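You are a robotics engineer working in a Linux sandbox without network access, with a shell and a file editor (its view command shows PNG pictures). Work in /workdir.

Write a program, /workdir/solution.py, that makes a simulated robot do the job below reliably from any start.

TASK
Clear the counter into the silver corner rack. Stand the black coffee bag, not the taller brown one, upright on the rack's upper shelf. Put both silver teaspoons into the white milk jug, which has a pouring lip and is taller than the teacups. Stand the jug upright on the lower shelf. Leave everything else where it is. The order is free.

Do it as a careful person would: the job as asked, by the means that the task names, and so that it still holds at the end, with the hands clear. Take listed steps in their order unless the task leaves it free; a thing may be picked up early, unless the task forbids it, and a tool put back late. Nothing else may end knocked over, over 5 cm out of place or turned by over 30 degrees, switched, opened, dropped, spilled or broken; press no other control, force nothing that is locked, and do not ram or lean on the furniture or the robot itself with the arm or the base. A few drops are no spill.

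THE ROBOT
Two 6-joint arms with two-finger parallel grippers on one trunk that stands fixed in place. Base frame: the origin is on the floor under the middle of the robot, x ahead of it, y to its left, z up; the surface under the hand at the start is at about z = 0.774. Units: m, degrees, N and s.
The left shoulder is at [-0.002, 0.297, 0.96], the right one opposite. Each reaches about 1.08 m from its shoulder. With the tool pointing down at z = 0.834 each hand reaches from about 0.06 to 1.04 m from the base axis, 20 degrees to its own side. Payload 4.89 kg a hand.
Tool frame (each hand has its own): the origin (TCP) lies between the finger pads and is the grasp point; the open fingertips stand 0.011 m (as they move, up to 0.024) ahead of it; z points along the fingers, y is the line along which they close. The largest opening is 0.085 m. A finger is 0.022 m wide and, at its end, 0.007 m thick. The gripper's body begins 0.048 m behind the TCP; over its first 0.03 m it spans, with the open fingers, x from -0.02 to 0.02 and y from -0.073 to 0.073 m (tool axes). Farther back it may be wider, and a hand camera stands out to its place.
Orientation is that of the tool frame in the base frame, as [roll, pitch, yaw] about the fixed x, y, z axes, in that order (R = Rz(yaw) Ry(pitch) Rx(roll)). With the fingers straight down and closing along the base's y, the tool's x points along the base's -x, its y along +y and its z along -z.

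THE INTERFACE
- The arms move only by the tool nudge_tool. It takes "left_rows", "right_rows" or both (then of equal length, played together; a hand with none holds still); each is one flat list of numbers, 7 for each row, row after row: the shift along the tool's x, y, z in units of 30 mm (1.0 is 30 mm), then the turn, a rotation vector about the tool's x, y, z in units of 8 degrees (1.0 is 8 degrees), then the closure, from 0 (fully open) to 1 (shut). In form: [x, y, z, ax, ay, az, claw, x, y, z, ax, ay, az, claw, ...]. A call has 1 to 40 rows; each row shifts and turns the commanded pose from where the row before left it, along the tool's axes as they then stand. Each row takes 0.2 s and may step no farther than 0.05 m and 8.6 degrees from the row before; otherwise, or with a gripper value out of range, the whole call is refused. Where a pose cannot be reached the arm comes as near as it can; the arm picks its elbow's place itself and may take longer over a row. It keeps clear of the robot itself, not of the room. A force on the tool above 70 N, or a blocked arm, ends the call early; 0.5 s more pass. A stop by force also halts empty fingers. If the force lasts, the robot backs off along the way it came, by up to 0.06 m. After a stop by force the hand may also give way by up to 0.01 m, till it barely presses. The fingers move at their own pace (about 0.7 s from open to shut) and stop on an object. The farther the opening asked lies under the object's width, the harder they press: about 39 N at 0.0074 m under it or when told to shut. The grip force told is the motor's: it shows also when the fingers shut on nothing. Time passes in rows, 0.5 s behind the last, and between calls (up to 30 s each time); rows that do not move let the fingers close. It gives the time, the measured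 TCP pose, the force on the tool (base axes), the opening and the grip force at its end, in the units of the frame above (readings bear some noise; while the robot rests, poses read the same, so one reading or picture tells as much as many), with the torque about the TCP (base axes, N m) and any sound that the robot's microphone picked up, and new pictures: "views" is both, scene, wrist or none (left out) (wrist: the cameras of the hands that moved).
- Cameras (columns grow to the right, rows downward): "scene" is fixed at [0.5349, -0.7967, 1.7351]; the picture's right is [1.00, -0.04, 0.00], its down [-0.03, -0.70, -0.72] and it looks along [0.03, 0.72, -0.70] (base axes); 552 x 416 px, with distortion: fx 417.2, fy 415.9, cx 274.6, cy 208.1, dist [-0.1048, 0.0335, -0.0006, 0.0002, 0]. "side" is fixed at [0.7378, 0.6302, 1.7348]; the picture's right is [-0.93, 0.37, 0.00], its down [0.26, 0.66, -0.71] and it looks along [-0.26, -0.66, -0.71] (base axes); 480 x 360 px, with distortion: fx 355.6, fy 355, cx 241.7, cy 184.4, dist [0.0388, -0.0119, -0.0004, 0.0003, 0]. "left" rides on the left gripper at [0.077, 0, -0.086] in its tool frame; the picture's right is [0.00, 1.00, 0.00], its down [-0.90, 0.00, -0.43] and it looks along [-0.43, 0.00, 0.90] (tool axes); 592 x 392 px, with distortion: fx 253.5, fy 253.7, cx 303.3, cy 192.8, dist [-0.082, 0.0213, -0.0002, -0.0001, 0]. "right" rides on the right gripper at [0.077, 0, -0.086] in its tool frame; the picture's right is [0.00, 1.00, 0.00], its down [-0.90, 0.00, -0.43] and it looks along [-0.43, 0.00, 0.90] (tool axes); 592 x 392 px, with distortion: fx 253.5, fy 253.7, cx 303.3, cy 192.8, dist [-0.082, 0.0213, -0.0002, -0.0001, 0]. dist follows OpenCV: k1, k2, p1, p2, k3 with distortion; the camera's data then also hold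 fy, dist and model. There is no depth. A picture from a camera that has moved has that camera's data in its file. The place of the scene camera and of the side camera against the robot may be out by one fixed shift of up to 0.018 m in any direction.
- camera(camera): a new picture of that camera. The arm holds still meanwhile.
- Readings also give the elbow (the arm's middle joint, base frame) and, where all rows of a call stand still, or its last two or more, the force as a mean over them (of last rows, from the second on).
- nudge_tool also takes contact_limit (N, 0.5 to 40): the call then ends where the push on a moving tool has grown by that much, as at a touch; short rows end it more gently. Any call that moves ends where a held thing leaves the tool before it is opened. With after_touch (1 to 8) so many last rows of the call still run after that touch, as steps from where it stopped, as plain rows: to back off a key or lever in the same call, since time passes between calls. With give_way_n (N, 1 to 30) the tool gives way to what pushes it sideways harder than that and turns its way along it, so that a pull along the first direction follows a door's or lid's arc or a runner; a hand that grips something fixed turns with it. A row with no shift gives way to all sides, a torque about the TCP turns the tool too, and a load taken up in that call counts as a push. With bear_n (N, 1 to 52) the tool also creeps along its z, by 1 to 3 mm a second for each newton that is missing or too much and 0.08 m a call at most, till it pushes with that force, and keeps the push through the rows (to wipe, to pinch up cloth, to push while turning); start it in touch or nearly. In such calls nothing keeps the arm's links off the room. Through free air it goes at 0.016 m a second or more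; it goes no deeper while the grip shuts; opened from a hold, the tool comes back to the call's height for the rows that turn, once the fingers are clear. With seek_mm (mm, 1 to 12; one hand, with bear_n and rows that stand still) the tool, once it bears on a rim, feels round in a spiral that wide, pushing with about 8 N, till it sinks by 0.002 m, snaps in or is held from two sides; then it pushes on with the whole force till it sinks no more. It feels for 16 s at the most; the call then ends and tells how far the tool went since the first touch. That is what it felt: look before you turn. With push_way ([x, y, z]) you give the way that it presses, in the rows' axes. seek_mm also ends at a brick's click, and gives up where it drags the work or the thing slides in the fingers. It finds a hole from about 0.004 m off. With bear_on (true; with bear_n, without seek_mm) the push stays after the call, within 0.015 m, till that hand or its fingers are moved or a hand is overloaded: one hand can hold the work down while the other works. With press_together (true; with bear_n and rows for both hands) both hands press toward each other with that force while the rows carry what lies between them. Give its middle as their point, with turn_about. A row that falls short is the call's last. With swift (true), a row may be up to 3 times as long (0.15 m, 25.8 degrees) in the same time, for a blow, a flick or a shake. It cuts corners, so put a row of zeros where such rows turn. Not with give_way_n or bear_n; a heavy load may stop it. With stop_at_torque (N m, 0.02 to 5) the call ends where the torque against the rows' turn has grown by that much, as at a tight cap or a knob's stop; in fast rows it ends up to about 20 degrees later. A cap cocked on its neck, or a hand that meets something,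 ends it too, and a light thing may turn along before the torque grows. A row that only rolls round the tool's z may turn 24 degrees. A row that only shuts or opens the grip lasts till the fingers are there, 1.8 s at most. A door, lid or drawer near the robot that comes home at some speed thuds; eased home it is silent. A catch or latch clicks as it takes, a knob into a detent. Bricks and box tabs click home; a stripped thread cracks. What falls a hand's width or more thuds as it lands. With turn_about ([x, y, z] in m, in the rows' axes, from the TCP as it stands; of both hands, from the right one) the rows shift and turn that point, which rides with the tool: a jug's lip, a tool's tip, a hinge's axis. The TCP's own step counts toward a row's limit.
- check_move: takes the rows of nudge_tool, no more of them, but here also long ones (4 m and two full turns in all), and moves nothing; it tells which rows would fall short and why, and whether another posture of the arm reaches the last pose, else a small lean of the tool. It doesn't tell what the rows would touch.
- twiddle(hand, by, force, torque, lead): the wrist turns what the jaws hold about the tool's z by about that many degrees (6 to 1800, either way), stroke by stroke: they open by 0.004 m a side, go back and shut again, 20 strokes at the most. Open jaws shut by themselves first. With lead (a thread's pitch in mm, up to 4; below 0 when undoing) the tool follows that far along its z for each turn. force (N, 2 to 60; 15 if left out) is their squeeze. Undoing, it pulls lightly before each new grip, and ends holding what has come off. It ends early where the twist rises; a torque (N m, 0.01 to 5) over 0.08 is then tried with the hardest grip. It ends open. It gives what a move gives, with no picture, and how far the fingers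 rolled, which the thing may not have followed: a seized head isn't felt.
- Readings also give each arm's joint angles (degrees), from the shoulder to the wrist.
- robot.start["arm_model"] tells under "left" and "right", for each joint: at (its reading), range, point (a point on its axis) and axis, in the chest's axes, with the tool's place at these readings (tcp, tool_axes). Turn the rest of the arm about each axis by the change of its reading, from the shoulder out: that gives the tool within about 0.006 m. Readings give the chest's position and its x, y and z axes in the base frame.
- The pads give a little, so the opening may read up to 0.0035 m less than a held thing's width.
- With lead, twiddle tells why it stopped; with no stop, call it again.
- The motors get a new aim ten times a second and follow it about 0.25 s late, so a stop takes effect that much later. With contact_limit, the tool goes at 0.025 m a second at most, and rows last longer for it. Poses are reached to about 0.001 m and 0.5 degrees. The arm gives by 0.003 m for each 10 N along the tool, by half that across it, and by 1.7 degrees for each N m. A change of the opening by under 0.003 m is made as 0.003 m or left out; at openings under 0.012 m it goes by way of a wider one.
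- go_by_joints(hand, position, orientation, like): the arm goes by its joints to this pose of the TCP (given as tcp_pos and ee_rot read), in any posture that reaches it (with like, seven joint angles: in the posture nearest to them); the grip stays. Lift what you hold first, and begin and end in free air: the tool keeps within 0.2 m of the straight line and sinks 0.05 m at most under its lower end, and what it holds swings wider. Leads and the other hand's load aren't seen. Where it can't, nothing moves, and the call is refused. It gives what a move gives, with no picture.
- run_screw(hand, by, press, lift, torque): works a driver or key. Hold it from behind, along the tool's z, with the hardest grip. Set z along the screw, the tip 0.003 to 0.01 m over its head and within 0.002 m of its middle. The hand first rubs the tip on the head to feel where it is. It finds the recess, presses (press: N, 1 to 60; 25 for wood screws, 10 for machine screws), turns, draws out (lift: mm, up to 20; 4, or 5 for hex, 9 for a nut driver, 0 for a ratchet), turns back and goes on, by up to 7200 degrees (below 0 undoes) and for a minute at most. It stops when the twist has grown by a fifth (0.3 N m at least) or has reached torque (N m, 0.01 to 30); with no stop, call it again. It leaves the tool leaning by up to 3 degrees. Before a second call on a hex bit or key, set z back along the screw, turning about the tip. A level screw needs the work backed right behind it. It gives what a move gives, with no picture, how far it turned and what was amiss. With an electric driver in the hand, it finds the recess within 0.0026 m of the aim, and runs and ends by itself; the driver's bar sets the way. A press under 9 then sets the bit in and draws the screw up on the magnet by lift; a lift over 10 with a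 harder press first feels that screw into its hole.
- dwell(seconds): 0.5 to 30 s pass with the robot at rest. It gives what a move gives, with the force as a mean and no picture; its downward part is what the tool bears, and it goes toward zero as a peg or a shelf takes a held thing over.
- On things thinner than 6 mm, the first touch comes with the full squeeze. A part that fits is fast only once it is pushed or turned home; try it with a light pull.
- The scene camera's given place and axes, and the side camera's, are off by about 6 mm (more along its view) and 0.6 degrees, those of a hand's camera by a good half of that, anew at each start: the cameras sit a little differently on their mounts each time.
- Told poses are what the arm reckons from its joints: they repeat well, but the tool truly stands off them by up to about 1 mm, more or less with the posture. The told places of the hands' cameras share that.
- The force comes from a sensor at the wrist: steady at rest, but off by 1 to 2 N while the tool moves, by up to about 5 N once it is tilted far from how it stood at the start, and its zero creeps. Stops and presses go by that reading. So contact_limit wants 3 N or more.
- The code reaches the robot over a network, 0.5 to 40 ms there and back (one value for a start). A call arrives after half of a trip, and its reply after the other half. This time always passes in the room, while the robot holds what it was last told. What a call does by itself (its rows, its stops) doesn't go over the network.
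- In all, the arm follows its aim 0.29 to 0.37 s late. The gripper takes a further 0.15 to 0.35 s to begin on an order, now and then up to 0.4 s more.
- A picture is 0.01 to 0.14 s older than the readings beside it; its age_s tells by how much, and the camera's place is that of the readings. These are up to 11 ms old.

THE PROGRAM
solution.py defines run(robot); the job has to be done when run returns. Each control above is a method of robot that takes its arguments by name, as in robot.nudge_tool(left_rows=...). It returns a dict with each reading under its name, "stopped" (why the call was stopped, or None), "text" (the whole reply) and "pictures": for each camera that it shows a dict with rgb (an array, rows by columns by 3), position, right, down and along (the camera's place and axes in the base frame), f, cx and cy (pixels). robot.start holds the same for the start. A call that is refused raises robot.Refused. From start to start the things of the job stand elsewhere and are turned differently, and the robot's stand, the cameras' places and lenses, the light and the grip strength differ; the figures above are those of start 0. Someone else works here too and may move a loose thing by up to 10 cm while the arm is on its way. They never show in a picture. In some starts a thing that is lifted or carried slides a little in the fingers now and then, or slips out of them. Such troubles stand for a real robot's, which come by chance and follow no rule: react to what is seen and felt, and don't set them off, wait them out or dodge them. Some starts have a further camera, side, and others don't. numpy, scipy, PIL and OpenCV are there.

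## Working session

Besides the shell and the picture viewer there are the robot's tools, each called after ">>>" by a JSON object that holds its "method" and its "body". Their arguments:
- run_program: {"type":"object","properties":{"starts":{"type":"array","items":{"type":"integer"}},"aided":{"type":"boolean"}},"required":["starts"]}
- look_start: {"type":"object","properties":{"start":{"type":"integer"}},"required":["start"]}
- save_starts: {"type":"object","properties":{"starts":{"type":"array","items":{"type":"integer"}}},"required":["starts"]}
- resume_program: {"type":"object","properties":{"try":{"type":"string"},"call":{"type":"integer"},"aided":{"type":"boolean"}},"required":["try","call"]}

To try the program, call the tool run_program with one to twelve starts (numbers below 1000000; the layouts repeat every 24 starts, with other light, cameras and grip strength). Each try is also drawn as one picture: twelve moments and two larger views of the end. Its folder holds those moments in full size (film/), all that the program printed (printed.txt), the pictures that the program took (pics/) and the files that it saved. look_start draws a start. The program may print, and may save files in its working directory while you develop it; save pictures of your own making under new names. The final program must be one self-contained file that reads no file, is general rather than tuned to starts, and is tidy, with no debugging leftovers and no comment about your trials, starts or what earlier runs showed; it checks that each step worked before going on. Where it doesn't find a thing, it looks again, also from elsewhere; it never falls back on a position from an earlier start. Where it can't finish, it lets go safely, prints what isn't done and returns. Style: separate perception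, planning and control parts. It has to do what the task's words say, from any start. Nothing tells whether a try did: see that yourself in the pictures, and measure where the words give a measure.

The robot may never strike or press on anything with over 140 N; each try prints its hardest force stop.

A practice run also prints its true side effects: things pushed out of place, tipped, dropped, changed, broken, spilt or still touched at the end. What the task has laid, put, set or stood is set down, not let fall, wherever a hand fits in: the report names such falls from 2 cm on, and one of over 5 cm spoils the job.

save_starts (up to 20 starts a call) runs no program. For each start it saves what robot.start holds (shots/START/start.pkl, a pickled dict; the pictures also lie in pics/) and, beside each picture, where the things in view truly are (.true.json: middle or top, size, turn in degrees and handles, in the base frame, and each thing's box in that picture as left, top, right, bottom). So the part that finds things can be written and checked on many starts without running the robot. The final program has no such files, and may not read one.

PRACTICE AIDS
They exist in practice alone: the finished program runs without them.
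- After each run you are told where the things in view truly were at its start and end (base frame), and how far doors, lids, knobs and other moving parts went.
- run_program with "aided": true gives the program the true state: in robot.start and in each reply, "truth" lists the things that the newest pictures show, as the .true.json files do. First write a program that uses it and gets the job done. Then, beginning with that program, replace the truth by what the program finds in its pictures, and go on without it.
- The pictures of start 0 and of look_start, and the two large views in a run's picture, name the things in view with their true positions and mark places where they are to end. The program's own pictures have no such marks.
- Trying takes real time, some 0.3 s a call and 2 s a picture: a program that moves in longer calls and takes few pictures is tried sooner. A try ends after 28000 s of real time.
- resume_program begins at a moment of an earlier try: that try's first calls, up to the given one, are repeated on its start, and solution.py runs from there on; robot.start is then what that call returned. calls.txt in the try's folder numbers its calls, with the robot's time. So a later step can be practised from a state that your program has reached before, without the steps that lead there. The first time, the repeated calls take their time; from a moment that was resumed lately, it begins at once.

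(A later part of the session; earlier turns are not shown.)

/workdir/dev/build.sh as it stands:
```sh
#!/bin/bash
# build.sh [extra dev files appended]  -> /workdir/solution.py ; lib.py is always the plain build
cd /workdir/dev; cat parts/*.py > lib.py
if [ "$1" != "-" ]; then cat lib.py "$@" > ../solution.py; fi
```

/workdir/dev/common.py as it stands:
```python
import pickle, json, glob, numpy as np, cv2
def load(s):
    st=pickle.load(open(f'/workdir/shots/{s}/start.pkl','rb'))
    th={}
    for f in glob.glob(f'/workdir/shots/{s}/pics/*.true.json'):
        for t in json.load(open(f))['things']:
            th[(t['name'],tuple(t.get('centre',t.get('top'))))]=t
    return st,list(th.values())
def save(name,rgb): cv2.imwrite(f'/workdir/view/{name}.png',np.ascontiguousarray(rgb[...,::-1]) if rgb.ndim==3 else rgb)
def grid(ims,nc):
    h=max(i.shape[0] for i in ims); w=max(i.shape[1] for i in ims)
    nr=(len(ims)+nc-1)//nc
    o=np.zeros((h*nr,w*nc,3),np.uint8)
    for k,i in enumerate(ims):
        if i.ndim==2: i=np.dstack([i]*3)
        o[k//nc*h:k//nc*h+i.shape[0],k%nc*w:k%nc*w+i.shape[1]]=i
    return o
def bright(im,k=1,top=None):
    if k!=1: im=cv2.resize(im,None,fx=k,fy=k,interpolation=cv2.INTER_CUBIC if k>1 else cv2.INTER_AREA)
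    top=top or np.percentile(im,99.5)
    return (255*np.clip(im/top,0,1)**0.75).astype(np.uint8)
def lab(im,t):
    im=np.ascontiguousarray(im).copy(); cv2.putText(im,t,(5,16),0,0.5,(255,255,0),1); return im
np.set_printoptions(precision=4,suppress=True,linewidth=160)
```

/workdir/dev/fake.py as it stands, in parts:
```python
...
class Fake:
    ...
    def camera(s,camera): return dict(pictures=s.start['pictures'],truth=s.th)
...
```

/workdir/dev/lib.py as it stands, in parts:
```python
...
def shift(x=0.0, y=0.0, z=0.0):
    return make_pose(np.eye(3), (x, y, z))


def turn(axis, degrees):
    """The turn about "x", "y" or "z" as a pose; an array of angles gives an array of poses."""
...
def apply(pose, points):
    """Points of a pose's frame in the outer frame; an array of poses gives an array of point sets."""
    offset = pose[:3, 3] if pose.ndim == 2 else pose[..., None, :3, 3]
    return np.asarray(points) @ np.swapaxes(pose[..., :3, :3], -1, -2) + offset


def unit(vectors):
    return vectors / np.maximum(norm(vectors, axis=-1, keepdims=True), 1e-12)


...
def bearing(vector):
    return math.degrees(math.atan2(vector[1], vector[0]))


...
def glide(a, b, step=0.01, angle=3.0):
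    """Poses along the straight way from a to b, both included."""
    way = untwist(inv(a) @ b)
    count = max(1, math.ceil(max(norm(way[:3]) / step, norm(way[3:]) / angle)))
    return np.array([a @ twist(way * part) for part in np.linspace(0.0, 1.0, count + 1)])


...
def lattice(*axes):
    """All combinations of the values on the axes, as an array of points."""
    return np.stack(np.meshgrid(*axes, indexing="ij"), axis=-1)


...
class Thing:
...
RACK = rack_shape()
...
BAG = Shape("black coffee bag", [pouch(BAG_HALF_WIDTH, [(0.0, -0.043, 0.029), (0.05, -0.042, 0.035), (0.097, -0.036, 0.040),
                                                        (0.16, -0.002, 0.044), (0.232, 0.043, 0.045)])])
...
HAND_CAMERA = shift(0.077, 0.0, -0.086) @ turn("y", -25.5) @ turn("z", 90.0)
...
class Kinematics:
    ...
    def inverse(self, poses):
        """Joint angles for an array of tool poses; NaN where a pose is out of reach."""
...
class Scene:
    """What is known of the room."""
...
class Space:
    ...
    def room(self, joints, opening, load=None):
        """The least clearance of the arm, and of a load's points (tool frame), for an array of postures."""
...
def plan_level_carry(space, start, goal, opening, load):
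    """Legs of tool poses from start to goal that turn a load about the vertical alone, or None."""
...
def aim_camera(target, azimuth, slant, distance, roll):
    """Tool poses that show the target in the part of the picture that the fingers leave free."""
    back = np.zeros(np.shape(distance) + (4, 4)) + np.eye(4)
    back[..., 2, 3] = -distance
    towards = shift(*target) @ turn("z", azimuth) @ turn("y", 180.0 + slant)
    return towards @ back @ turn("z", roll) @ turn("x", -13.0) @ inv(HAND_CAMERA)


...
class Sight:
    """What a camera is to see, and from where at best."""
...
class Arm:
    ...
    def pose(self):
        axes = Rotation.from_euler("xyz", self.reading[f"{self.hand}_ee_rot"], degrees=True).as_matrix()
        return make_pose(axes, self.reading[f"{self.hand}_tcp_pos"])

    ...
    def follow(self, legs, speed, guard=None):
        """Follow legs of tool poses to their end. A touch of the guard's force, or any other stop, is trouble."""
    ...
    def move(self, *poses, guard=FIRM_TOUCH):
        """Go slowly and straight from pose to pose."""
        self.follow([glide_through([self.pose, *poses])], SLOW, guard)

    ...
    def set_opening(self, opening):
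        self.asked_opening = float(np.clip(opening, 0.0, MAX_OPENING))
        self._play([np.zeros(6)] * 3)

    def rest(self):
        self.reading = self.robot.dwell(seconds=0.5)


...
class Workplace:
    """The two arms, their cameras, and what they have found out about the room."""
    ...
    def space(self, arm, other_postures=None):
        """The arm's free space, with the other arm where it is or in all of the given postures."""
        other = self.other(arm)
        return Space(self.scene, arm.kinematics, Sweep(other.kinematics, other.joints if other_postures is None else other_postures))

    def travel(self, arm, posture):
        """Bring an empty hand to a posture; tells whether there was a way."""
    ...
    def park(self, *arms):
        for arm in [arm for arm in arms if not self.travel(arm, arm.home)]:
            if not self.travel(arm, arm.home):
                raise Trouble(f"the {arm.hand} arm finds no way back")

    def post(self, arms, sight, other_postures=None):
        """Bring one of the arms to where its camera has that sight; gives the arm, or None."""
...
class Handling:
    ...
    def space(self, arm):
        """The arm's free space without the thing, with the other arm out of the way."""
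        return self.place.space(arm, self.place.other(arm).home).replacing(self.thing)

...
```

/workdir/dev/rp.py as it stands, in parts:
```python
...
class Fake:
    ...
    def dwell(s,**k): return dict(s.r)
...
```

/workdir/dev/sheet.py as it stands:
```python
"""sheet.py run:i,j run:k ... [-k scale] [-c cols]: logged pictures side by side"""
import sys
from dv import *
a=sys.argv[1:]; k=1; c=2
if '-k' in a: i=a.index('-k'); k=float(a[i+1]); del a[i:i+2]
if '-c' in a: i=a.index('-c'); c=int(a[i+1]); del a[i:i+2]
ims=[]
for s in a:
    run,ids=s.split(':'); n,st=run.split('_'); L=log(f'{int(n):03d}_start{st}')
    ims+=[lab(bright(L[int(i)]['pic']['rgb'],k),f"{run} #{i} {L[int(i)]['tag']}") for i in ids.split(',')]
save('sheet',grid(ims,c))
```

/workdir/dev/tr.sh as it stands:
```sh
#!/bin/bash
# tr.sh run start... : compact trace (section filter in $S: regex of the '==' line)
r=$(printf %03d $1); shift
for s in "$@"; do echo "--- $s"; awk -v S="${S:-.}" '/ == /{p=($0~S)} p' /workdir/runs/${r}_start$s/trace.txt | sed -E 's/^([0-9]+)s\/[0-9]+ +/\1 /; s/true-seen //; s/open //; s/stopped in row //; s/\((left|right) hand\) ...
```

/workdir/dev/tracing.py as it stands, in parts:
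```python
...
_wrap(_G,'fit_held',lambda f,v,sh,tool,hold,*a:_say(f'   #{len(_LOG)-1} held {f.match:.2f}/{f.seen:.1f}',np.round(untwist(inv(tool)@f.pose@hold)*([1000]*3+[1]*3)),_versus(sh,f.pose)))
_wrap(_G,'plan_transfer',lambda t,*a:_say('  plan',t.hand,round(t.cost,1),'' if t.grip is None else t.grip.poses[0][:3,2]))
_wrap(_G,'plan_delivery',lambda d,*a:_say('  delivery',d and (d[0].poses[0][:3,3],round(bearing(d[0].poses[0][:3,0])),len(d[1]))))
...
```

```bash
cd /workdir/dev; sed -i "s/'' if t.grip is None else t.grip.poses\[0\]\[:3,2\]/'' if t.grip is None else a[1].poses[t.grip][:3,2].round(2)/" tracing.py; sed -i -E '/trace error|^  File|^    try: after|\^\^\^|^    _wrap|^AttributeError|^$/d' ../runs/014_*/trace.txt; for s in 7 20; do S=bag W=170 ./tr.sh 14 $s | sed -n 14,19p; done; python sheet.py 14_7:17,18,19 14_20:17,18,19 -k .8 -c 3
```

```text
120 grip 5.4 29 Fz 0.7
120 down dz -3.5 0.0289
127 #18 bag 0.00/0.7 moved 16 [72 45 45] yaw 1 top 0.286
127 TROUBLE it is not where it was expected in inspect
141 #21 find_bags []
184 #31 find_bags []
120 grip 5.1 29 Fz -2.3
120 down dz -8.8 0.0292
127 #18 bag -0.04/0.6 moved 5 [74 46 61] yaw 21 top 0.304
127 TROUBLE it is not where it was expected in inspect
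137 #21 find_bags []
182 #31 find_bags []
```

View /workdir/view/sheet.png

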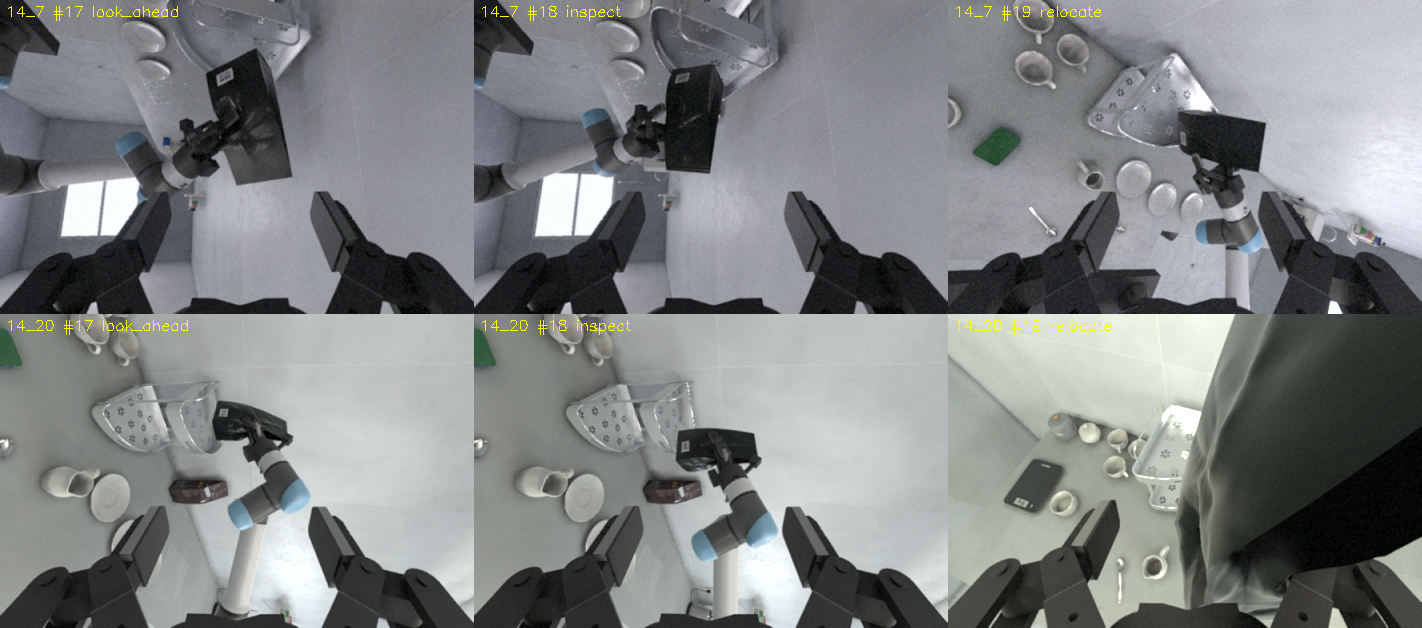

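```bash
cd /workdir/dev; for s in 7 20; do grep -nE ' 1(0[89]|1[0-9]|2[0-8])\.' ../runs/014_start$s/calls.txt | cut -c1-130; done; head -3 ../runs/014_start7/calls.txt | cut -c1-200
```

```text
46:46 108.9 s dwell
47:47 108.9 s camera
48:48 110.8 s nudge_tool
49:49 114.4 s nudge_tool
50:50 119.0 s nudge_tool
51:51 120.0 s dwell
52:52 122.2 s nudge_tool
53:53 127.0 s nudge_tool
54:54 127.0 s camera
45:45 108.5 s dwell
46:46 108.5 s camera
47:47 110.0 s nudge_tool
48:48 113.7 s nudge_tool
49:49 119.3 s nudge_tool
50:50 120.3 s dwell
51:51 122.4 s nudge_tool
52:52 127.3 s nudge_tool
53:53 127.3 s camera
1 0.1 s camera
2 0.1 s camera
3 3.7 s nudge_tool
```

```bash
cd /workdir/dev; cat > x3h.py <<'E'

np.set_printoptions(precision=1,suppress=True)
def setup(robot):
    global W,a,w,R,c0,G,F0
    R=robot; W=Workplace(robot); a,w=W.arms['right'],W.arms['left']; a.asked_opening=a.opening-.001; G=a.pose; c0=None; F0=np.array(a.reading['right_ft_force'])
def bag(cam='scene'):
    return [t for t in R.camera(camera=cam)['truth'] if t['name']=='coffee bag' and t.get('size',[0]*3)[2]<.25][0]
def st(tag,pic=False):
    global c0
    a.rest(); t=bag('left'); c=np.array(t['centre']); c0=c if c0 is None else c0
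    if pic: R.camera(camera='right')
    print(tag,round(a.opening*1e3),a.squeeze,'F',(a.reading['right_ft_force']-F0)@G[:3,:3],'c',np.round((c-c0)@G[:3,:3]*1e3).astype(int))
E
cat > x3.py <<'E'
def run(robot):
    setup(robot); print(G[2,:3]); st('held',1)
    for o in(.045,.06,.085): a.set_opening(o); st('o',1)
    robot.dwell(seconds=5); st('wait',1)
    a.move(G@shift(z=-.015)); st('back',1)
E
./build.sh x3h.py x3.py
```

```text
(no output)
```

>>> {"method": "resume_program", "body": {"try": "014_start7", "call": 51, "aided": true}}

```text
start 7: the program ran to its end; ended at 138 s after 23 calls; force stops 0; side effects: coffee bag black is still touched; picture: runs/015_start7/film.png
truly, at the start (base frame, m): coffee bag middle [0.822, -0.268, 0.896], turned 163.0 degrees; corner rack upper shelf top [0.85, -0.021, 1.043], turned -92.0 degrees; teaspoon middle [0.384, -0.17, 0.787], turned -98.0 degrees; milk jug middle [0.571, 0.023, 0.83], turned 59.0 degrees; teaspoon middle [0.361, 0.075, 0.787], turned -127.0 degrees; corner rack lower shelf top [0.85, -0.021, 0.793], turned -92.0 degrees
truly, at the end (base frame, m): coffee bag middle [0.862, -0.062, 1.16]; corner rack upper shelf top [0.85, -0.021, 1.043], turned -92.0 degrees; teaspoon middle [0.384, -0.17, 0.787], turned -98.0 degrees; milk jug middle [0.571, 0.023, 0.83], turned 59.0 degrees; teaspoon middle [0.361, 0.075, 0.787], turned -127.0 degrees; corner rack lower shelf top [0.85, -0.021, 0.793], turned -92.0 degrees; corner rack middle [0.827, -0.043, 0.956], turned -92.0 degrees; saucer middle [0.602, -0.175, 0.79], turned -92.0 degrees; teacup middle [0.9, 0.213, 0.811], turned -122.0 degrees
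[-0.9  0.  -0.4]
held 29 6.0 F [ 0.  -0.1 -0.1] c [0 0 0]
o 45 0.0 F [0.3 0.1 0.2] c [ 0 -8  1]
o 60 0.0 F [0.7 0.5 0.4] c [  1 -16  -1]
o 85 0.0 F [1.  0.4 0.2] c [  3 -27 -10]
wait 85 0.1 F [1.1 0.4 0.5] c [  3 -27 -10]
back 85 0.2 F [1.7 0.5 0.5] c [  5 -26 -23]
```

```bash
cd /workdir/dev; cat > ps.py <<'E'
"""ps.py run glob [-k] : sheet from a run's pics folder; env CROP=x0,y0,x1,y1 K= C= G=gamma I=indices"""
import sys,os
from common import *
n,s=sys.argv[1].split('_'); F=sorted(glob.glob(f'/workdir/runs/{int(n):03d}_start{s}/pics/*{sys.argv[2]}.png')); E=os.environ
if 'I' in E: F=[F[int(i)] for i in E['I'].split(',')]
ims=[]
for f in F:
    im=cv2.imread(f)[...,::-1]
    if 'CROP' in E: x0,y0,x1,y1=map(int,E['CROP'].split(',')); im=im[y0:y1,x0:x1]
    ims.append(lab(bright(np.ascontiguousarray(im),float(E.get('K',1)),float(E['TOP']) if 'TOP' in E else None),os.path.basename(f)[:-4]))
save('sheet',grid(ims,int(E.get('C',3))))
E
ls ../runs/015_start7/pics | grep png | tr '\n' ' '; TOP=110 K=.8 I=-6,-5,-4,-3,-1 python ps.py 15_7 right
```

```text
067_left.png 068_right.png 071_left.png 072_right.png 075_left.png 076_right.png 080_left.png 081_right.png 085_left.png 086_right.png 089_left.png 090_right.png 
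```

View /workdir/view/sheet.png

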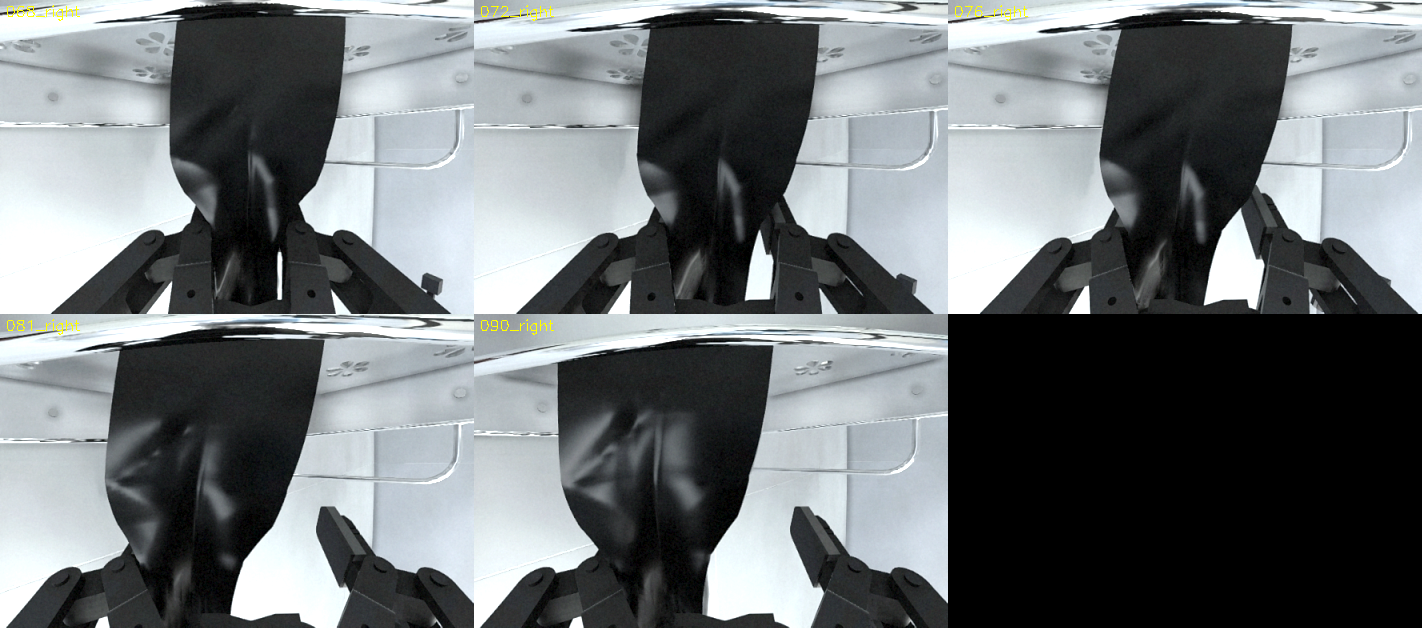

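```bash
cd /workdir/dev; grep -h ' R ' ../runs/013_start{0,10}/trace.txt ../runs/012_start{0,4}/trace.txt | cut -d' ' -f3-6 | tr '\n' ';'; cat > x3.py <<'E'
def run(robot):
    setup(robot); st('held'); a.set_opening(.06); H=G@shift(y=.016); a.move(H); st('o',1)
    for d in(.008,.016,.024,.032,.016,0): a.move(shift(z=-d)@H,guard=25); st(f'down{d}',d in(0,.032))
    a.move(H@shift(y=-.015)); st('side',1); a.move(H)
    for d in(20,-20,0): a.move(H@turn('z',d),guard=25); st(f'roll{d}',d!=0)
    a.move(H@shift(y=-.015)); st('side')
E
./build.sh x3h.py x3.py
```

```text
28 29 F6.9 5.7;28 30 F7.6 6.5;20 22 F9.4 8.9;20 21 F9.1 8.6;34 35 F4.2 2.6;14 16 F9.2 8.6;28 30 F5.4 2.6;22 22 F0.9 [0.0,;16 16 F1.0 [0.7,;12 10 F1.8 [1.0,;8 8 F1.3 [0.7,;5 5 F2.9 [2.5,;8 4 F4.3 [3.5,;22 22 F1.1 [0.2,;16 16 F0.9 [0.1,;12 12 F2.0 [0.0,;8 8 F1.2 [0.3,;5 6 F2.3 [0.5,;8 8 F1.7 [0.7,;
```

>>> {"method": "resume_program", "body": {"try": "014_start7", "call": 51, "aided": true}}

```text
start 7: the program ran to its end; ended at 160 s after 48 calls; force stops 0; side effects: coffee bag black is still touched; picture: runs/016_start7/film.png
truly, at the start (base frame, m): coffee bag middle [0.822, -0.268, 0.896], turned 163.0 degrees; corner rack upper shelf top [0.85, -0.021, 1.043], turned -92.0 degrees; teaspoon middle [0.384, -0.17, 0.787], turned -98.0 degrees; milk jug middle [0.571, 0.023, 0.83], turned 59.0 degrees; teaspoon middle [0.361, 0.075, 0.787], turned -127.0 degrees; corner rack lower shelf top [0.85, -0.021, 0.793], turned -92.0 degrees
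truly, at the end (base frame, m): coffee bag middle [0.865, -0.039, 1.151]; teaspoon middle [0.384, -0.17, 0.787], turned -98.0 degrees; milk jug middle [0.571, 0.023, 0.83], turned 59.0 degrees; teaspoon middle [0.361, 0.075, 0.787], turned -127.0 degrees; corner rack lower shelf top [0.85, -0.021, 0.793], turned -92.0 degrees; corner rack middle [0.827, -0.043, 0.956], turned -92.0 degrees; teacup middle [0.9, 0.213, 0.811], turned -122.0 degrees; saucer middle [0.602, -0.175, 0.79], turned -92.0 degrees
held 29 6.0 F [ 0.  -0.1 -0.1] c [0 0 0]
o 60 0.0 F [ 0.5 -0.7  0.2] c [ 1 -1 -2]
down0.008 60 0.6 F [-2.3 -0.5 -1.4] c [ 4 -2 -2]
down0.016 60 0.6 F [-4.1 -1.1 -2.9] c [10 -7 -2]
down0.024 60 1.2 F [-4.5 -1.6 -3.8] c [ 14 -11  -3]
down0.032 61 1.8 F [-5.3 -1.3 -4.2] c [ 20 -13  -4]
down0.016 60 0.0 F [ 1.6 -0.1 -0.3] c [10 -7 -3]
down0 60 0.0 F [ 2.1 -0.2 -0.1] c [ 7 -2 -1]
side 60 0.1 F [0.9 0.7 0.2] c [  9 -12  -1]
roll20 60 0.5 F [-0.8 -0.6 -1.1] c [14 -6 -5]
roll-20 60 0.0 F [2.1 0.4 0.4] c [ 0  7 -2]
roll0 60 0.7 F [ 0.9 -0.3 -0.7] c [ 7 -1 -3]
side 60 0.0 F [1.7 0.6 0.2] c [  8 -12  -2]
```

```bash
cd /workdir/dev; cat > x3.py <<'E'
def run(robot):
    setup(robot); st('held'); rack=shift(.85,-.021,.7795)@turn('z',-2); W.scene=Scene(.7795,rack@shift(.143),[Thing(RACK,rack),Thing(BAG,shift(.85,-.022,1.043)@turn('z',-137))])
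    a.set_opening(.085); H=G@shift(y=.026); a.move(H); st('o',1); eyes=[]
    for sl in(10,40,70):
        W.post([w],Sight(apply(H,np.array([[0,-.05,0],[0,-.05,-.03]])),.2,sl,(),eyes)); eyes.append((w.pose@HAND_CAMERA)[:3,3]); st('look')
E
./build.sh x3h.py x3.py
```

```text
(no output)
```

>>> {"method": "resume_program", "body": {"try": "014_start7", "call": 51, "aided": true}}

```text
start 7: the program ran to its end; ended at 147 s after 16 calls; force stops 0; side effects: coffee bag black is still touched; picture: runs/017_start7/film.png
truly, at the start (base frame, m): coffee bag middle [0.822, -0.268, 0.896], turned 163.0 degrees; corner rack upper shelf top [0.85, -0.021, 1.043], turned -92.0 degrees; teaspoon middle [0.384, -0.17, 0.787], turned -98.0 degrees; milk jug middle [0.571, 0.023, 0.83], turned 59.0 degrees; teaspoon middle [0.361, 0.075, 0.787], turned -127.0 degrees; corner rack lower shelf top [0.85, -0.021, 0.793], turned -92.0 degrees
truly, at the end (base frame, m): coffee bag middle [0.855, -0.036, 1.159]; teaspoon middle [0.384, -0.17, 0.787], turned -98.0 degrees; teaspoon middle [0.361, 0.075, 0.787], turned -127.0 degrees; corner rack lower shelf top [0.85, -0.021, 0.793], turned -92.0 degrees; corner rack middle [0.827, -0.043, 0.956], turned -92.0 degrees; teacup middle [0.9, 0.213, 0.811], turned -122.0 degrees; saucer middle [0.602, -0.175, 0.79], turned -92.0 degrees
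held 29 6.0 F [ 0.  -0.1 -0.1] c [0 0 0]
o 85 0.0 F [ 0.1 -1.  -0.4] c [  3  -3 -10]
look 85 0.5 F [ 0.4 -0.8 -0.5] c [  2  -3 -10]
look 85 0.9 F [ 0.3 -0.6 -0.2] c [  2  -3 -10]
look 85 0.4 F [ 0.2 -0.9 -0.2] c [  2  -3 -10]
```

```bash
cd /workdir/dev; TOP=120 K=2.2 CROP=200,20,410,230 I=-3,-2,-1 python ps.py 17_7 left
```

```text
(no output)
```

View /workdir/view/sheet.png

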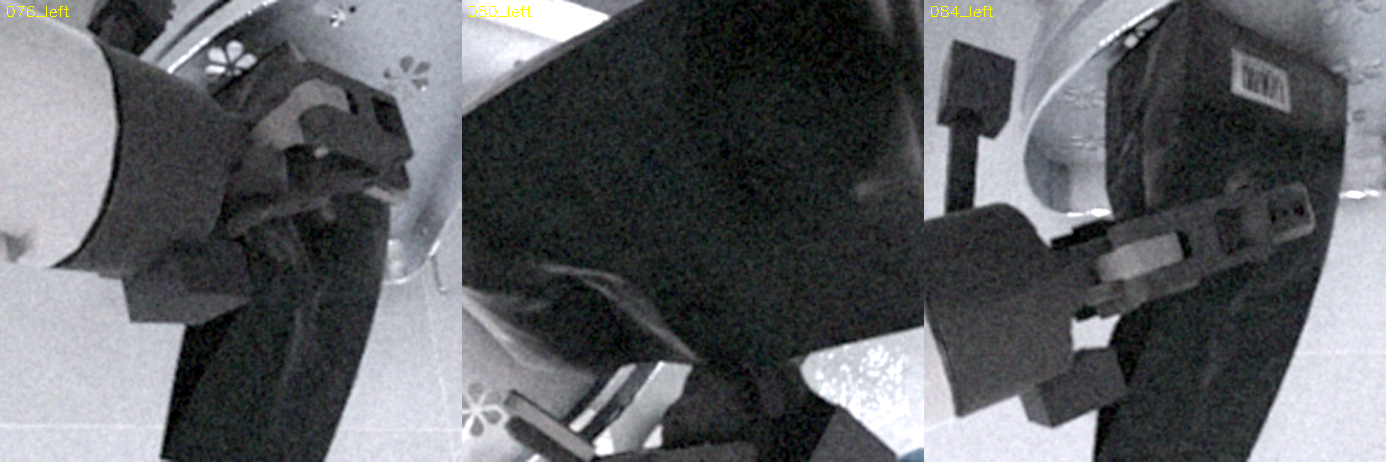

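```bash
cd /workdir/dev; cat > x3.py <<'E'
def run(robot):
    setup(robot); st('held',1); rack=shift(1.044,-.474,.7825)@turn('z',-51); W.scene=Scene(.7825,rack@shift(.143),[Thing(RACK,rack)])
    a.set_opening(.085); st('o',1); W.park(w); a.move(shift(z=.08)@G)
    best=[]
    for yaw in range(-90,91,15):
        H=turn('z',yaw)@G; H[:3,3]=(.72,-.3,1.2); q=a.kinematics.inverse(H)
        if np.isnan(q).any(): continue
        n=-H[:3,1]; O=lattice(np.arange(0,360,15.),np.arange(20,100,10.),[.2],np.arange(0,360,90.)).reshape(-1,4); p=apply(H,(0,-.05,-.01)); T=aim_camera(p,*O.T); Q=w.kinematics.inverse(T)
        ok=W.space(w,q).room(Q,.085)>0; d=unit((T@HAND_CAMERA)[:,:3,3]-p); s=np.where(ok,d@n,-1); best.append((s.max()-abs(yaw)/900,yaw,H,Q,s,d))
    _,yaw,H,Q,s,d=max(best,key=lambda b:b[0]); print(yaw,s.max()); a.follow([glide(a.pose,H)],(.01,2))
    for k in range(3):
        i=s.argmax(); W.travel(w,Q[i]); R.camera(camera='left'); s[d@d[i]>.8]=-1
    st('end',1)
E
./build.sh x3h.py x3.py
```

```text
(no output)
```

>>> {"method": "resume_program", "body": {"try": "014_start20", "call": 50, "aided": true}}

```text
start 20: the program ran to its end; ended at 162 s after 21 calls; force stops 0; side effects: coffee bag black is still touched; picture: runs/018_start20/film.png
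truly, at the start (base frame, m): coffee bag middle [0.832, -0.69, 0.898], turned 114.0 degrees; corner rack upper shelf top [1.044, -0.474, 1.046], turned -141.0 degrees; teaspoon middle [0.849, -0.089, 0.789], turned -26.0 degrees; milk jug middle [0.831, -0.232, 0.832], turned -64.0 degrees; teaspoon middle [0.994, 0.257, 0.789], turned -169.0 degrees; corner rack lower shelf top [1.044, -0.474, 0.796], turned -141.0 degrees
truly, at the end (base frame, m): coffee bag middle [0.732, -0.336, 1.203]; corner rack upper shelf top [1.044, -0.474, 1.046], turned -141.0 degrees; teaspoon middle [0.849, -0.089, 0.789], turned -26.0 degrees; milk jug middle [0.831, -0.232, 0.832], turned -64.0 degrees; teaspoon middle [0.994, 0.257, 0.789], turned -169.0 degrees; corner rack lower shelf top [1.044, -0.474, 0.796], turned -141.0 degrees; saucer middle [0.765, -0.388, 0.793], turned -141.0 degrees
held 29 5.0 F [-0.  -0.2 -0. ] c [0 0 0]
o 85 0.0 F [-1.4  0.8  1.7] c [-1 22 -9]
15 0.9551284635888324
end 85 0.1 F [-2.4  1.   2.7] c [-142   37 -314]
```

```bash
cd /workdir/dev; TOP=90 K=2.6 CROP=215,45,390,220 I=-4,-3,-2 python ps.py 18_20 left
```

```text
(no output)
```

View /workdir/view/sheet.png

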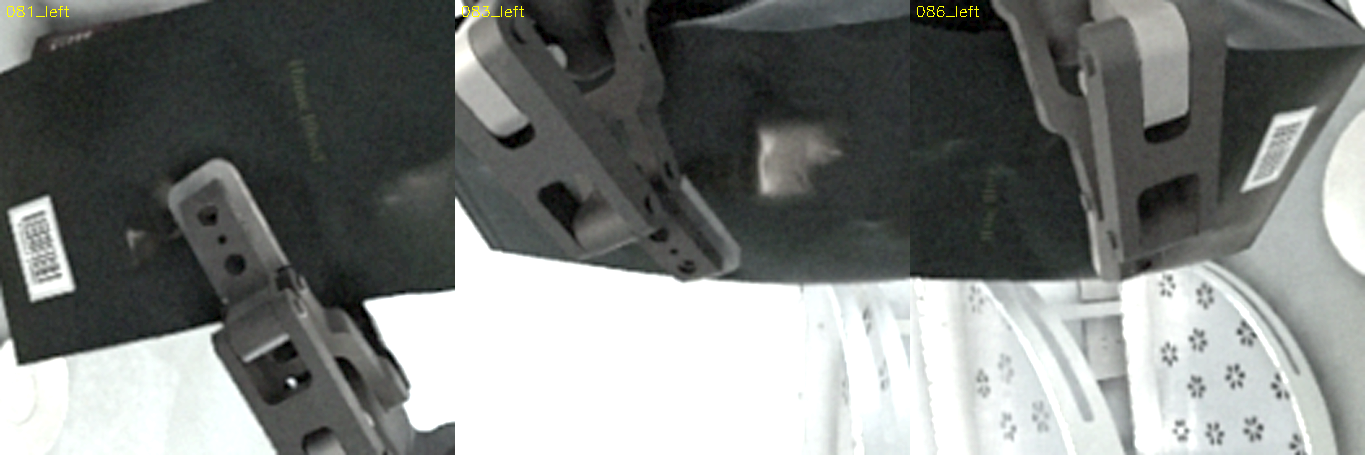

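```bash
cd /workdir/dev; sed -i 's/n=-H\[:3,1\]/n=H[:3,1]/; s/(0,-.05,-.01)/(0,.05,-.01)/; s/range(-90,91,15)/range(-120,151,15)/; s/H\[:3,3\]=(.72,-.3,1.2)/H[:3,3]=(.75,-.15,1.2)/' x3.py; ./build.sh x3h.py x3.py
```

```text
(no output)
```

>>> {"method": "resume_program", "body": {"try": "014_start20", "call": 50, "aided": true}}

```text
start 20: the program crashed; ended at 139 s after 11 calls; force stops 0; side effects: coffee bag black is still touched; picture: runs/019_start20/film.png
truly, at the start (base frame, m): coffee bag middle [0.832, -0.69, 0.898], turned 114.0 degrees; corner rack upper shelf top [1.044, -0.474, 1.046], turned -141.0 degrees; teaspoon middle [0.849, -0.089, 0.789], turned -26.0 degrees; milk jug middle [0.831, -0.232, 0.832], turned -64.0 degrees; teaspoon middle [0.994, 0.257, 0.789], turned -169.0 degrees; corner rack lower shelf top [1.044, -0.474, 0.796], turned -141.0 degrees
truly, at the end (base frame, m): coffee bag middle [0.993, -0.425, 1.228]; corner rack upper shelf top [1.044, -0.474, 1.046], turned -141.0 degrees; teaspoon middle [0.849, -0.089, 0.789], turned -26.0 degrees; milk jug middle [0.831, -0.232, 0.832], turned -64.0 degrees; teaspoon middle [0.994, 0.257, 0.789], turned -169.0 degrees; corner rack lower shelf top [1.044, -0.474, 0.796], turned -141.0 degrees; corner rack middle [1.013, -0.47, 0.958], turned -141.0 degrees
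held 29 5.0 F [ 0.3  0.2 -0.3] c [0 0 0]
o 85 0.0 F [-1.4  0.8  1.7] c [-1 22 -9]
135 0.4068584902265876
Traceback (most recent call last):
  File "solution.py", line 2199, in run
    _,yaw,H,Q,s,d=max(best,key=lambda b:b[0]); print(yaw,s.max()); a.follow([glide(a.pose,H)],(.01,2))
                                                                   ~~~~~~~~^^^^^^^^^^^^^^^^^^^^^^^^^^^
  File "solution.py", line 1639, in follow
    raise Trouble(stop or f"the {self.hand} arm fell short")
<run_path>.Trouble: the right arm fell short
```

```bash
cd /workdir/dev; TOP=90 K=2.6 CROP=215,45,390,220 I=-4,-3,-2 python ps.py 19_20 left
```

```text
Traceback (most recent call last):
  File "/workdir/dev/ps.py", line 5, in <module>
    if 'I' in E: F=[F[int(i)] for i in E['I'].split(',')]
                    ~^^^^^^^^
IndexError: list index out of range
```

View /workdir/view/sheet.png

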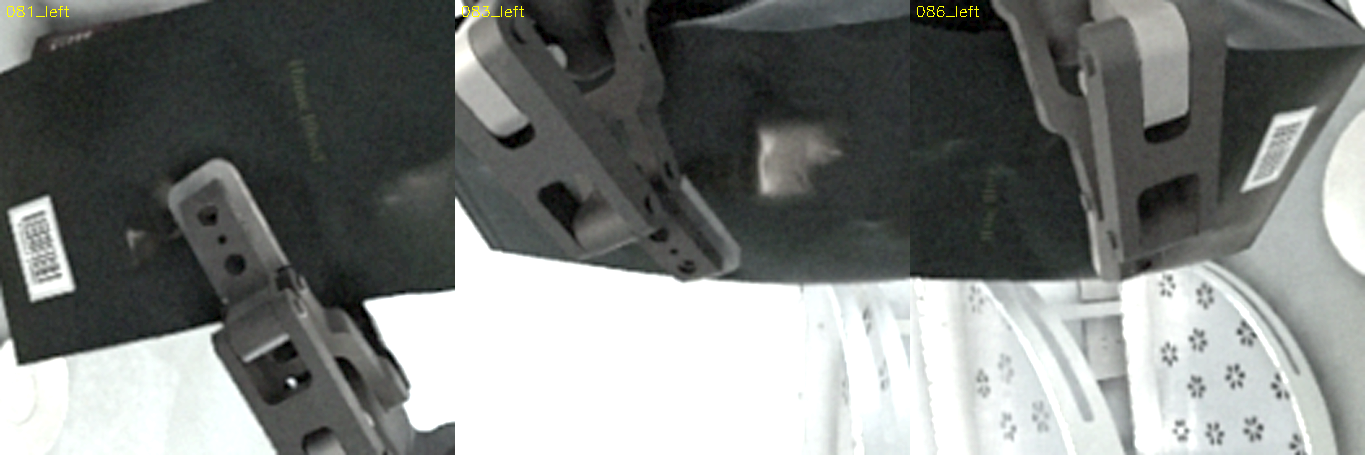

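```bash
cd /workdir/dev; cat > x3.py <<'E'
def run(robot):
    setup(robot); W.scene=Scene(.7825); a.set_opening(.085); W.park(w); a.move(shift(z=.08)@G); p=R.camera(camera='scene')['pictures']['scene']; print(p['position'],p['along'])
    al=np.array(p['along']); c=p['position']+.3*unit(al-.25*np.array(p['down']))
    for k,dy in enumerate((0,-40,40)):
        H=turn('z',bearing(al)-90+dy-bearing(G[:3,2]))@G; H[:3,3]=c
        legs=plan_level_carry(W.space(a),a.pose,H,.085,None)
        if legs: a.follow(legs,(.015,3)); R.camera(camera='scene')
    R.camera(camera='right')
E
./build.sh x3h.py x3.py
```

```text
(no output)
```

>>> {"method": "resume_program", "body": {"try": "014_start7", "call": 51, "aided": true}}

```text
start 7: the program ran to its end; ended at 146 s after 11 calls; force stops 0; side effects: coffee bag black is still touched; picture: runs/020_start7/film.png
truly, at the start (base frame, m): coffee bag middle [0.822, -0.268, 0.896], turned 163.0 degrees; corner rack upper shelf top [0.85, -0.021, 1.043], turned -92.0 degrees; teaspoon middle [0.384, -0.17, 0.787], turned -98.0 degrees; milk jug middle [0.571, 0.023, 0.83], turned 59.0 degrees; teaspoon middle [0.361, 0.075, 0.787], turned -127.0 degrees; corner rack lower shelf top [0.85, -0.021, 0.793], turned -92.0 degrees
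truly, at the end (base frame, m): coffee bag middle [0.567, -0.578, 1.567]; corner rack upper shelf top [0.85, -0.021, 1.043], turned -92.0 degrees; teaspoon middle [0.384, -0.17, 0.787], turned -98.0 degrees; teaspoon middle [0.361, 0.075, 0.787], turned -127.0 degrees; corner rack lower shelf top [0.85, -0.021, 0.793], turned -92.0 degrees
[ 0.6 -0.8  1.7] [-0.   0.8 -0.6]
```

```bash
cd /workdir/dev; ls ../runs/020_start7/pics/*.png; TOP=90 K=1.8 CROP=150,0,410,250 python ps.py 20_7 scene
```

```text
../runs/020_start7/pics/070_scene.png
../runs/020_start7/pics/075_scene.png
../runs/020_start7/pics/077_scene.png
../runs/020_start7/pics/078_right.png
```

View /workdir/view/sheet.png

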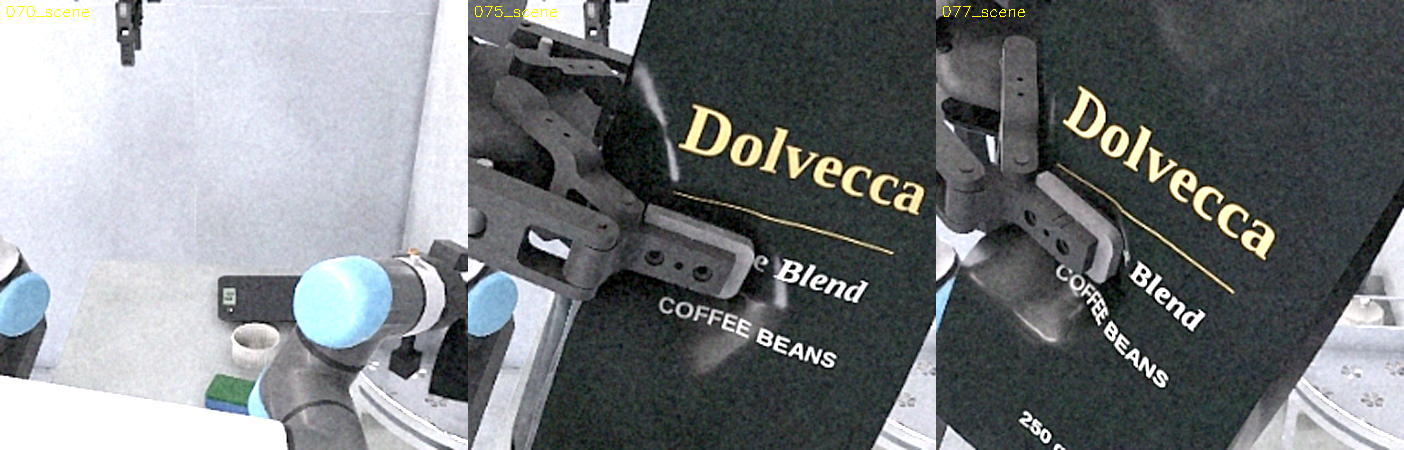

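```bash
cd /workdir/dev; TOP=55 K=4.4 CROP=125,75,285,215 I=1,2 C=2 python ps.py 20_7 scene; for s in 0 10 14 15 17 18 22 4 6 7; do grep -hE '== loc| R ' ../runs/013_start$s/trace.txt | head -3 | cut -d' ' -f3- | sed -E 's/ +/ /g; s/open.*//; s/shut\[[^]]*\]//' | tr '\n' ';'; echo; done
```

```text
loc 52 0.024 0.1;28 29 F6.9 5.7  lift[ 9 -4 25] tilt -88 1 ;28 30 F7.6 6.5  lift[ 6 3 29] tilt -103 -5 ;
loc 52 0.024 0.08;28 30 F5.4 2.6  lift[21 -6 1] tilt -71 -46 ;
loc 52 0.024 0.08;28 30 F6.7 6.2  lift[-7 1 25] tilt 102 103 ;28 30 F8.1 7.5  lift[-6 9 26] tilt 108 102 ;
loc 45 0.016 0.08;28 29 F5.7 4.9  lift[-6 -2 23] tilt -4 -4 ;28 29 F6.7 5.8  lift[-6 7 24] tilt -3 -4 ;
loc 45 0.016 0.08;28 28 F1.2 0.2  lift[-13 18 8] tilt 16 85 ;28 27 F7.3 6.3  lift[-7 9 24] tilt -6 -7 ;
loc 45 0.028 0.09;28 30 F8.7 8.1  lift[ 3 -3 29] tilt -104 1 ;28 30 F8.1 7.2  lift[ 5 2 29] tilt -88 1 ;
loc 45 0.028 0.09;28 30 F8.7 7.7  lift[ 4 -3 29] tilt -104 -106 ;28 30 F8.2 7.4  lift[ 5 2 30] tilt -104 -6 ;
loc 52 0.024 0.1;28 30 F6.0 3.7  lift[-10 -6 14] tilt 53 -0 ;28 28 F2.2 2.1  lift[-5 3 29] tilt 87 -5 ;
loc 45 0.016 0.1;28 30 F5.2 3.8  lift[ 7 -6 21] tilt -80 0 ;28 30 F6.2 4.9  lift[ 7 2 23] tilt -88 2 ;
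loc 45 0.016 0.1;28 28 F1.5 1.2  lift[-7 -4 19] tilt 14 94 ;28 30 F6.3 5.3  lift[-7 4 25] tilt 9 99 ;
```

View /workdir/view/sheet.png

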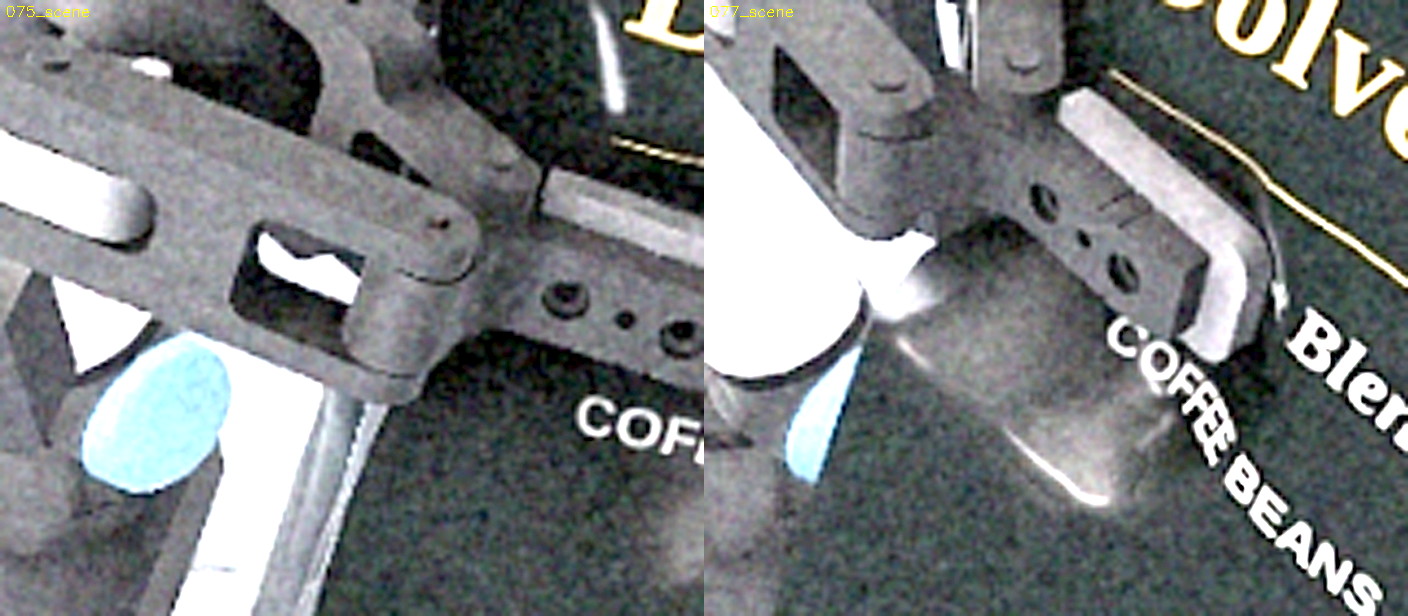

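```bash
cd /workdir/dev; sed -n 34,46p ../runs/014_start7/calls.txt | tr '\n' ';'; cat > x3.py <<'E'
def run(robot):
    setup(robot); st('held'); a.set_opening(.06); st('o'); a.move(G@shift(z=-.015)); st('back')
E
sed -i "s/t=bag('left')/t=bag('right')/" x3h.py; ./build.sh x3h.py x3.py
```

```text
34 84.5 s nudge_tool;35 84.5 s camera;36 86.5 s nudge_tool;37 86.5 s camera;38 89.2 s nudge_tool;39 90.2 s dwell;40 94.8 s nudge_tool;41 95.6 s nudge_tool;42 99.0 s nudge_tool;43 100.0 s dwell;44 107.0 s nudge_tool;45 107.8 s nudge_tool;46 108.9 s dwell;
```

>>> {"method": "resume_program", "body": {"try": "014_start7", "call": 41, "aided": true}}

```text
start 7: the program ran to its end; ended at 102 s after 8 calls; force stops 0; side effects: coffee bag black is still touched; picture: runs/021_start7/film.png
truly, at the start (base frame, m): coffee bag middle [0.822, -0.268, 0.896], turned 163.0 degrees; corner rack upper shelf top [0.85, -0.021, 1.043], turned -92.0 degrees; teaspoon middle [0.384, -0.17, 0.787], turned -98.0 degrees; milk jug middle [0.571, 0.023, 0.83], turned 59.0 degrees; teaspoon middle [0.361, 0.075, 0.787], turned -127.0 degrees; corner rack lower shelf top [0.85, -0.021, 0.793], turned -92.0 degrees
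truly, at the end (base frame, m): coffee bag middle [0.818, -0.283, 0.894]; corner rack upper shelf top [0.85, -0.021, 1.043], turned -92.0 degrees; teaspoon middle [0.384, -0.17, 0.787], turned -98.0 degrees; milk jug middle [0.571, 0.023, 0.83], turned 59.0 degrees; teaspoon middle [0.361, 0.075, 0.787], turned -127.0 degrees; corner rack lower shelf top [0.85, -0.021, 0.793], turned -92.0 degrees; saucer middle [0.602, -0.175, 0.79], turned -92.0 degrees; coffee bag middle [0.922, -0.46, 0.919], turned -92.0 degrees; corner rack middle [0.827, -0.043, 0.956], turned -92.0 degrees; saucer middle [0.554, -0.362, 0.79], turned -52.0 degrees; saucer middle [0.557, -0.576, 0.79], turned -12.0 degrees
held 30 7.4 F [ 0.  -0.2  0.1] c [0 0 0]
o 60 0.1 F [0.8 0.3 1.7] c [ 2 -3 -7]
back 60 0.0 F [0.8 0.2 1.9] c [ 2 -4 -7]
```

```bash
cd /workdir/dev; cat > x3.py <<'E'
def run(robot):
    setup(robot); a.asked_opening=.028; st('held'); H=shift(z=-.005)@G; a.move(H); st('down'); a.set_opening(.06); st('o'); a.move(H@shift(z=-.015)); st('back')
E
./build.sh x3h.py x3.py
```

```text
(no output)
```

>>> {"method": "resume_program", "body": {"try": "014_start7", "call": 49, "aided": true}}

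```text
start 7: the program ran to its end; ended at 123 s after 11 calls; force stops 0; side effects: coffee bag black is still touched; picture: runs/022_start7/film.png
truly, at the start (base frame, m): coffee bag middle [0.822, -0.268, 0.896], turned 163.0 degrees; corner rack upper shelf top [0.85, -0.021, 1.043], turned -92.0 degrees; teaspoon middle [0.384, -0.17, 0.787], turned -98.0 degrees; milk jug middle [0.571, 0.023, 0.83], turned 59.0 degrees; teaspoon middle [0.361, 0.075, 0.787], turned -127.0 degrees; corner rack lower shelf top [0.85, -0.021, 0.793], turned -92.0 degrees
truly, at the end (base frame, m): coffee bag middle [0.856, -0.047, 1.164]; corner rack upper shelf top [0.85, -0.021, 1.043], turned -92.0 degrees; teaspoon middle [0.384, -0.17, 0.787], turned -98.0 degrees; milk jug middle [0.571, 0.023, 0.83], turned 59.0 degrees; teaspoon middle [0.361, 0.075, 0.787], turned -127.0 degrees; corner rack lower shelf top [0.85, -0.021, 0.793], turned -92.0 degrees; corner rack middle [0.827, -0.043, 0.956], turned -92.0 degrees; saucer middle [0.602, -0.175, 0.79], turned -92.0 degrees
held 29 6.3 F [-0.1 -0.1 -0. ] c [0 0 0]
down 29 6.5 F [ 0.2 -0.2  0.1] c [6 0 1]
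o 60 0.0 F [-0.6 -0.3 -0.3] c [ 12 -10   0]
back 60 0.0 F [0.2 0.2 0.4] c [ 14 -12 -15]
```

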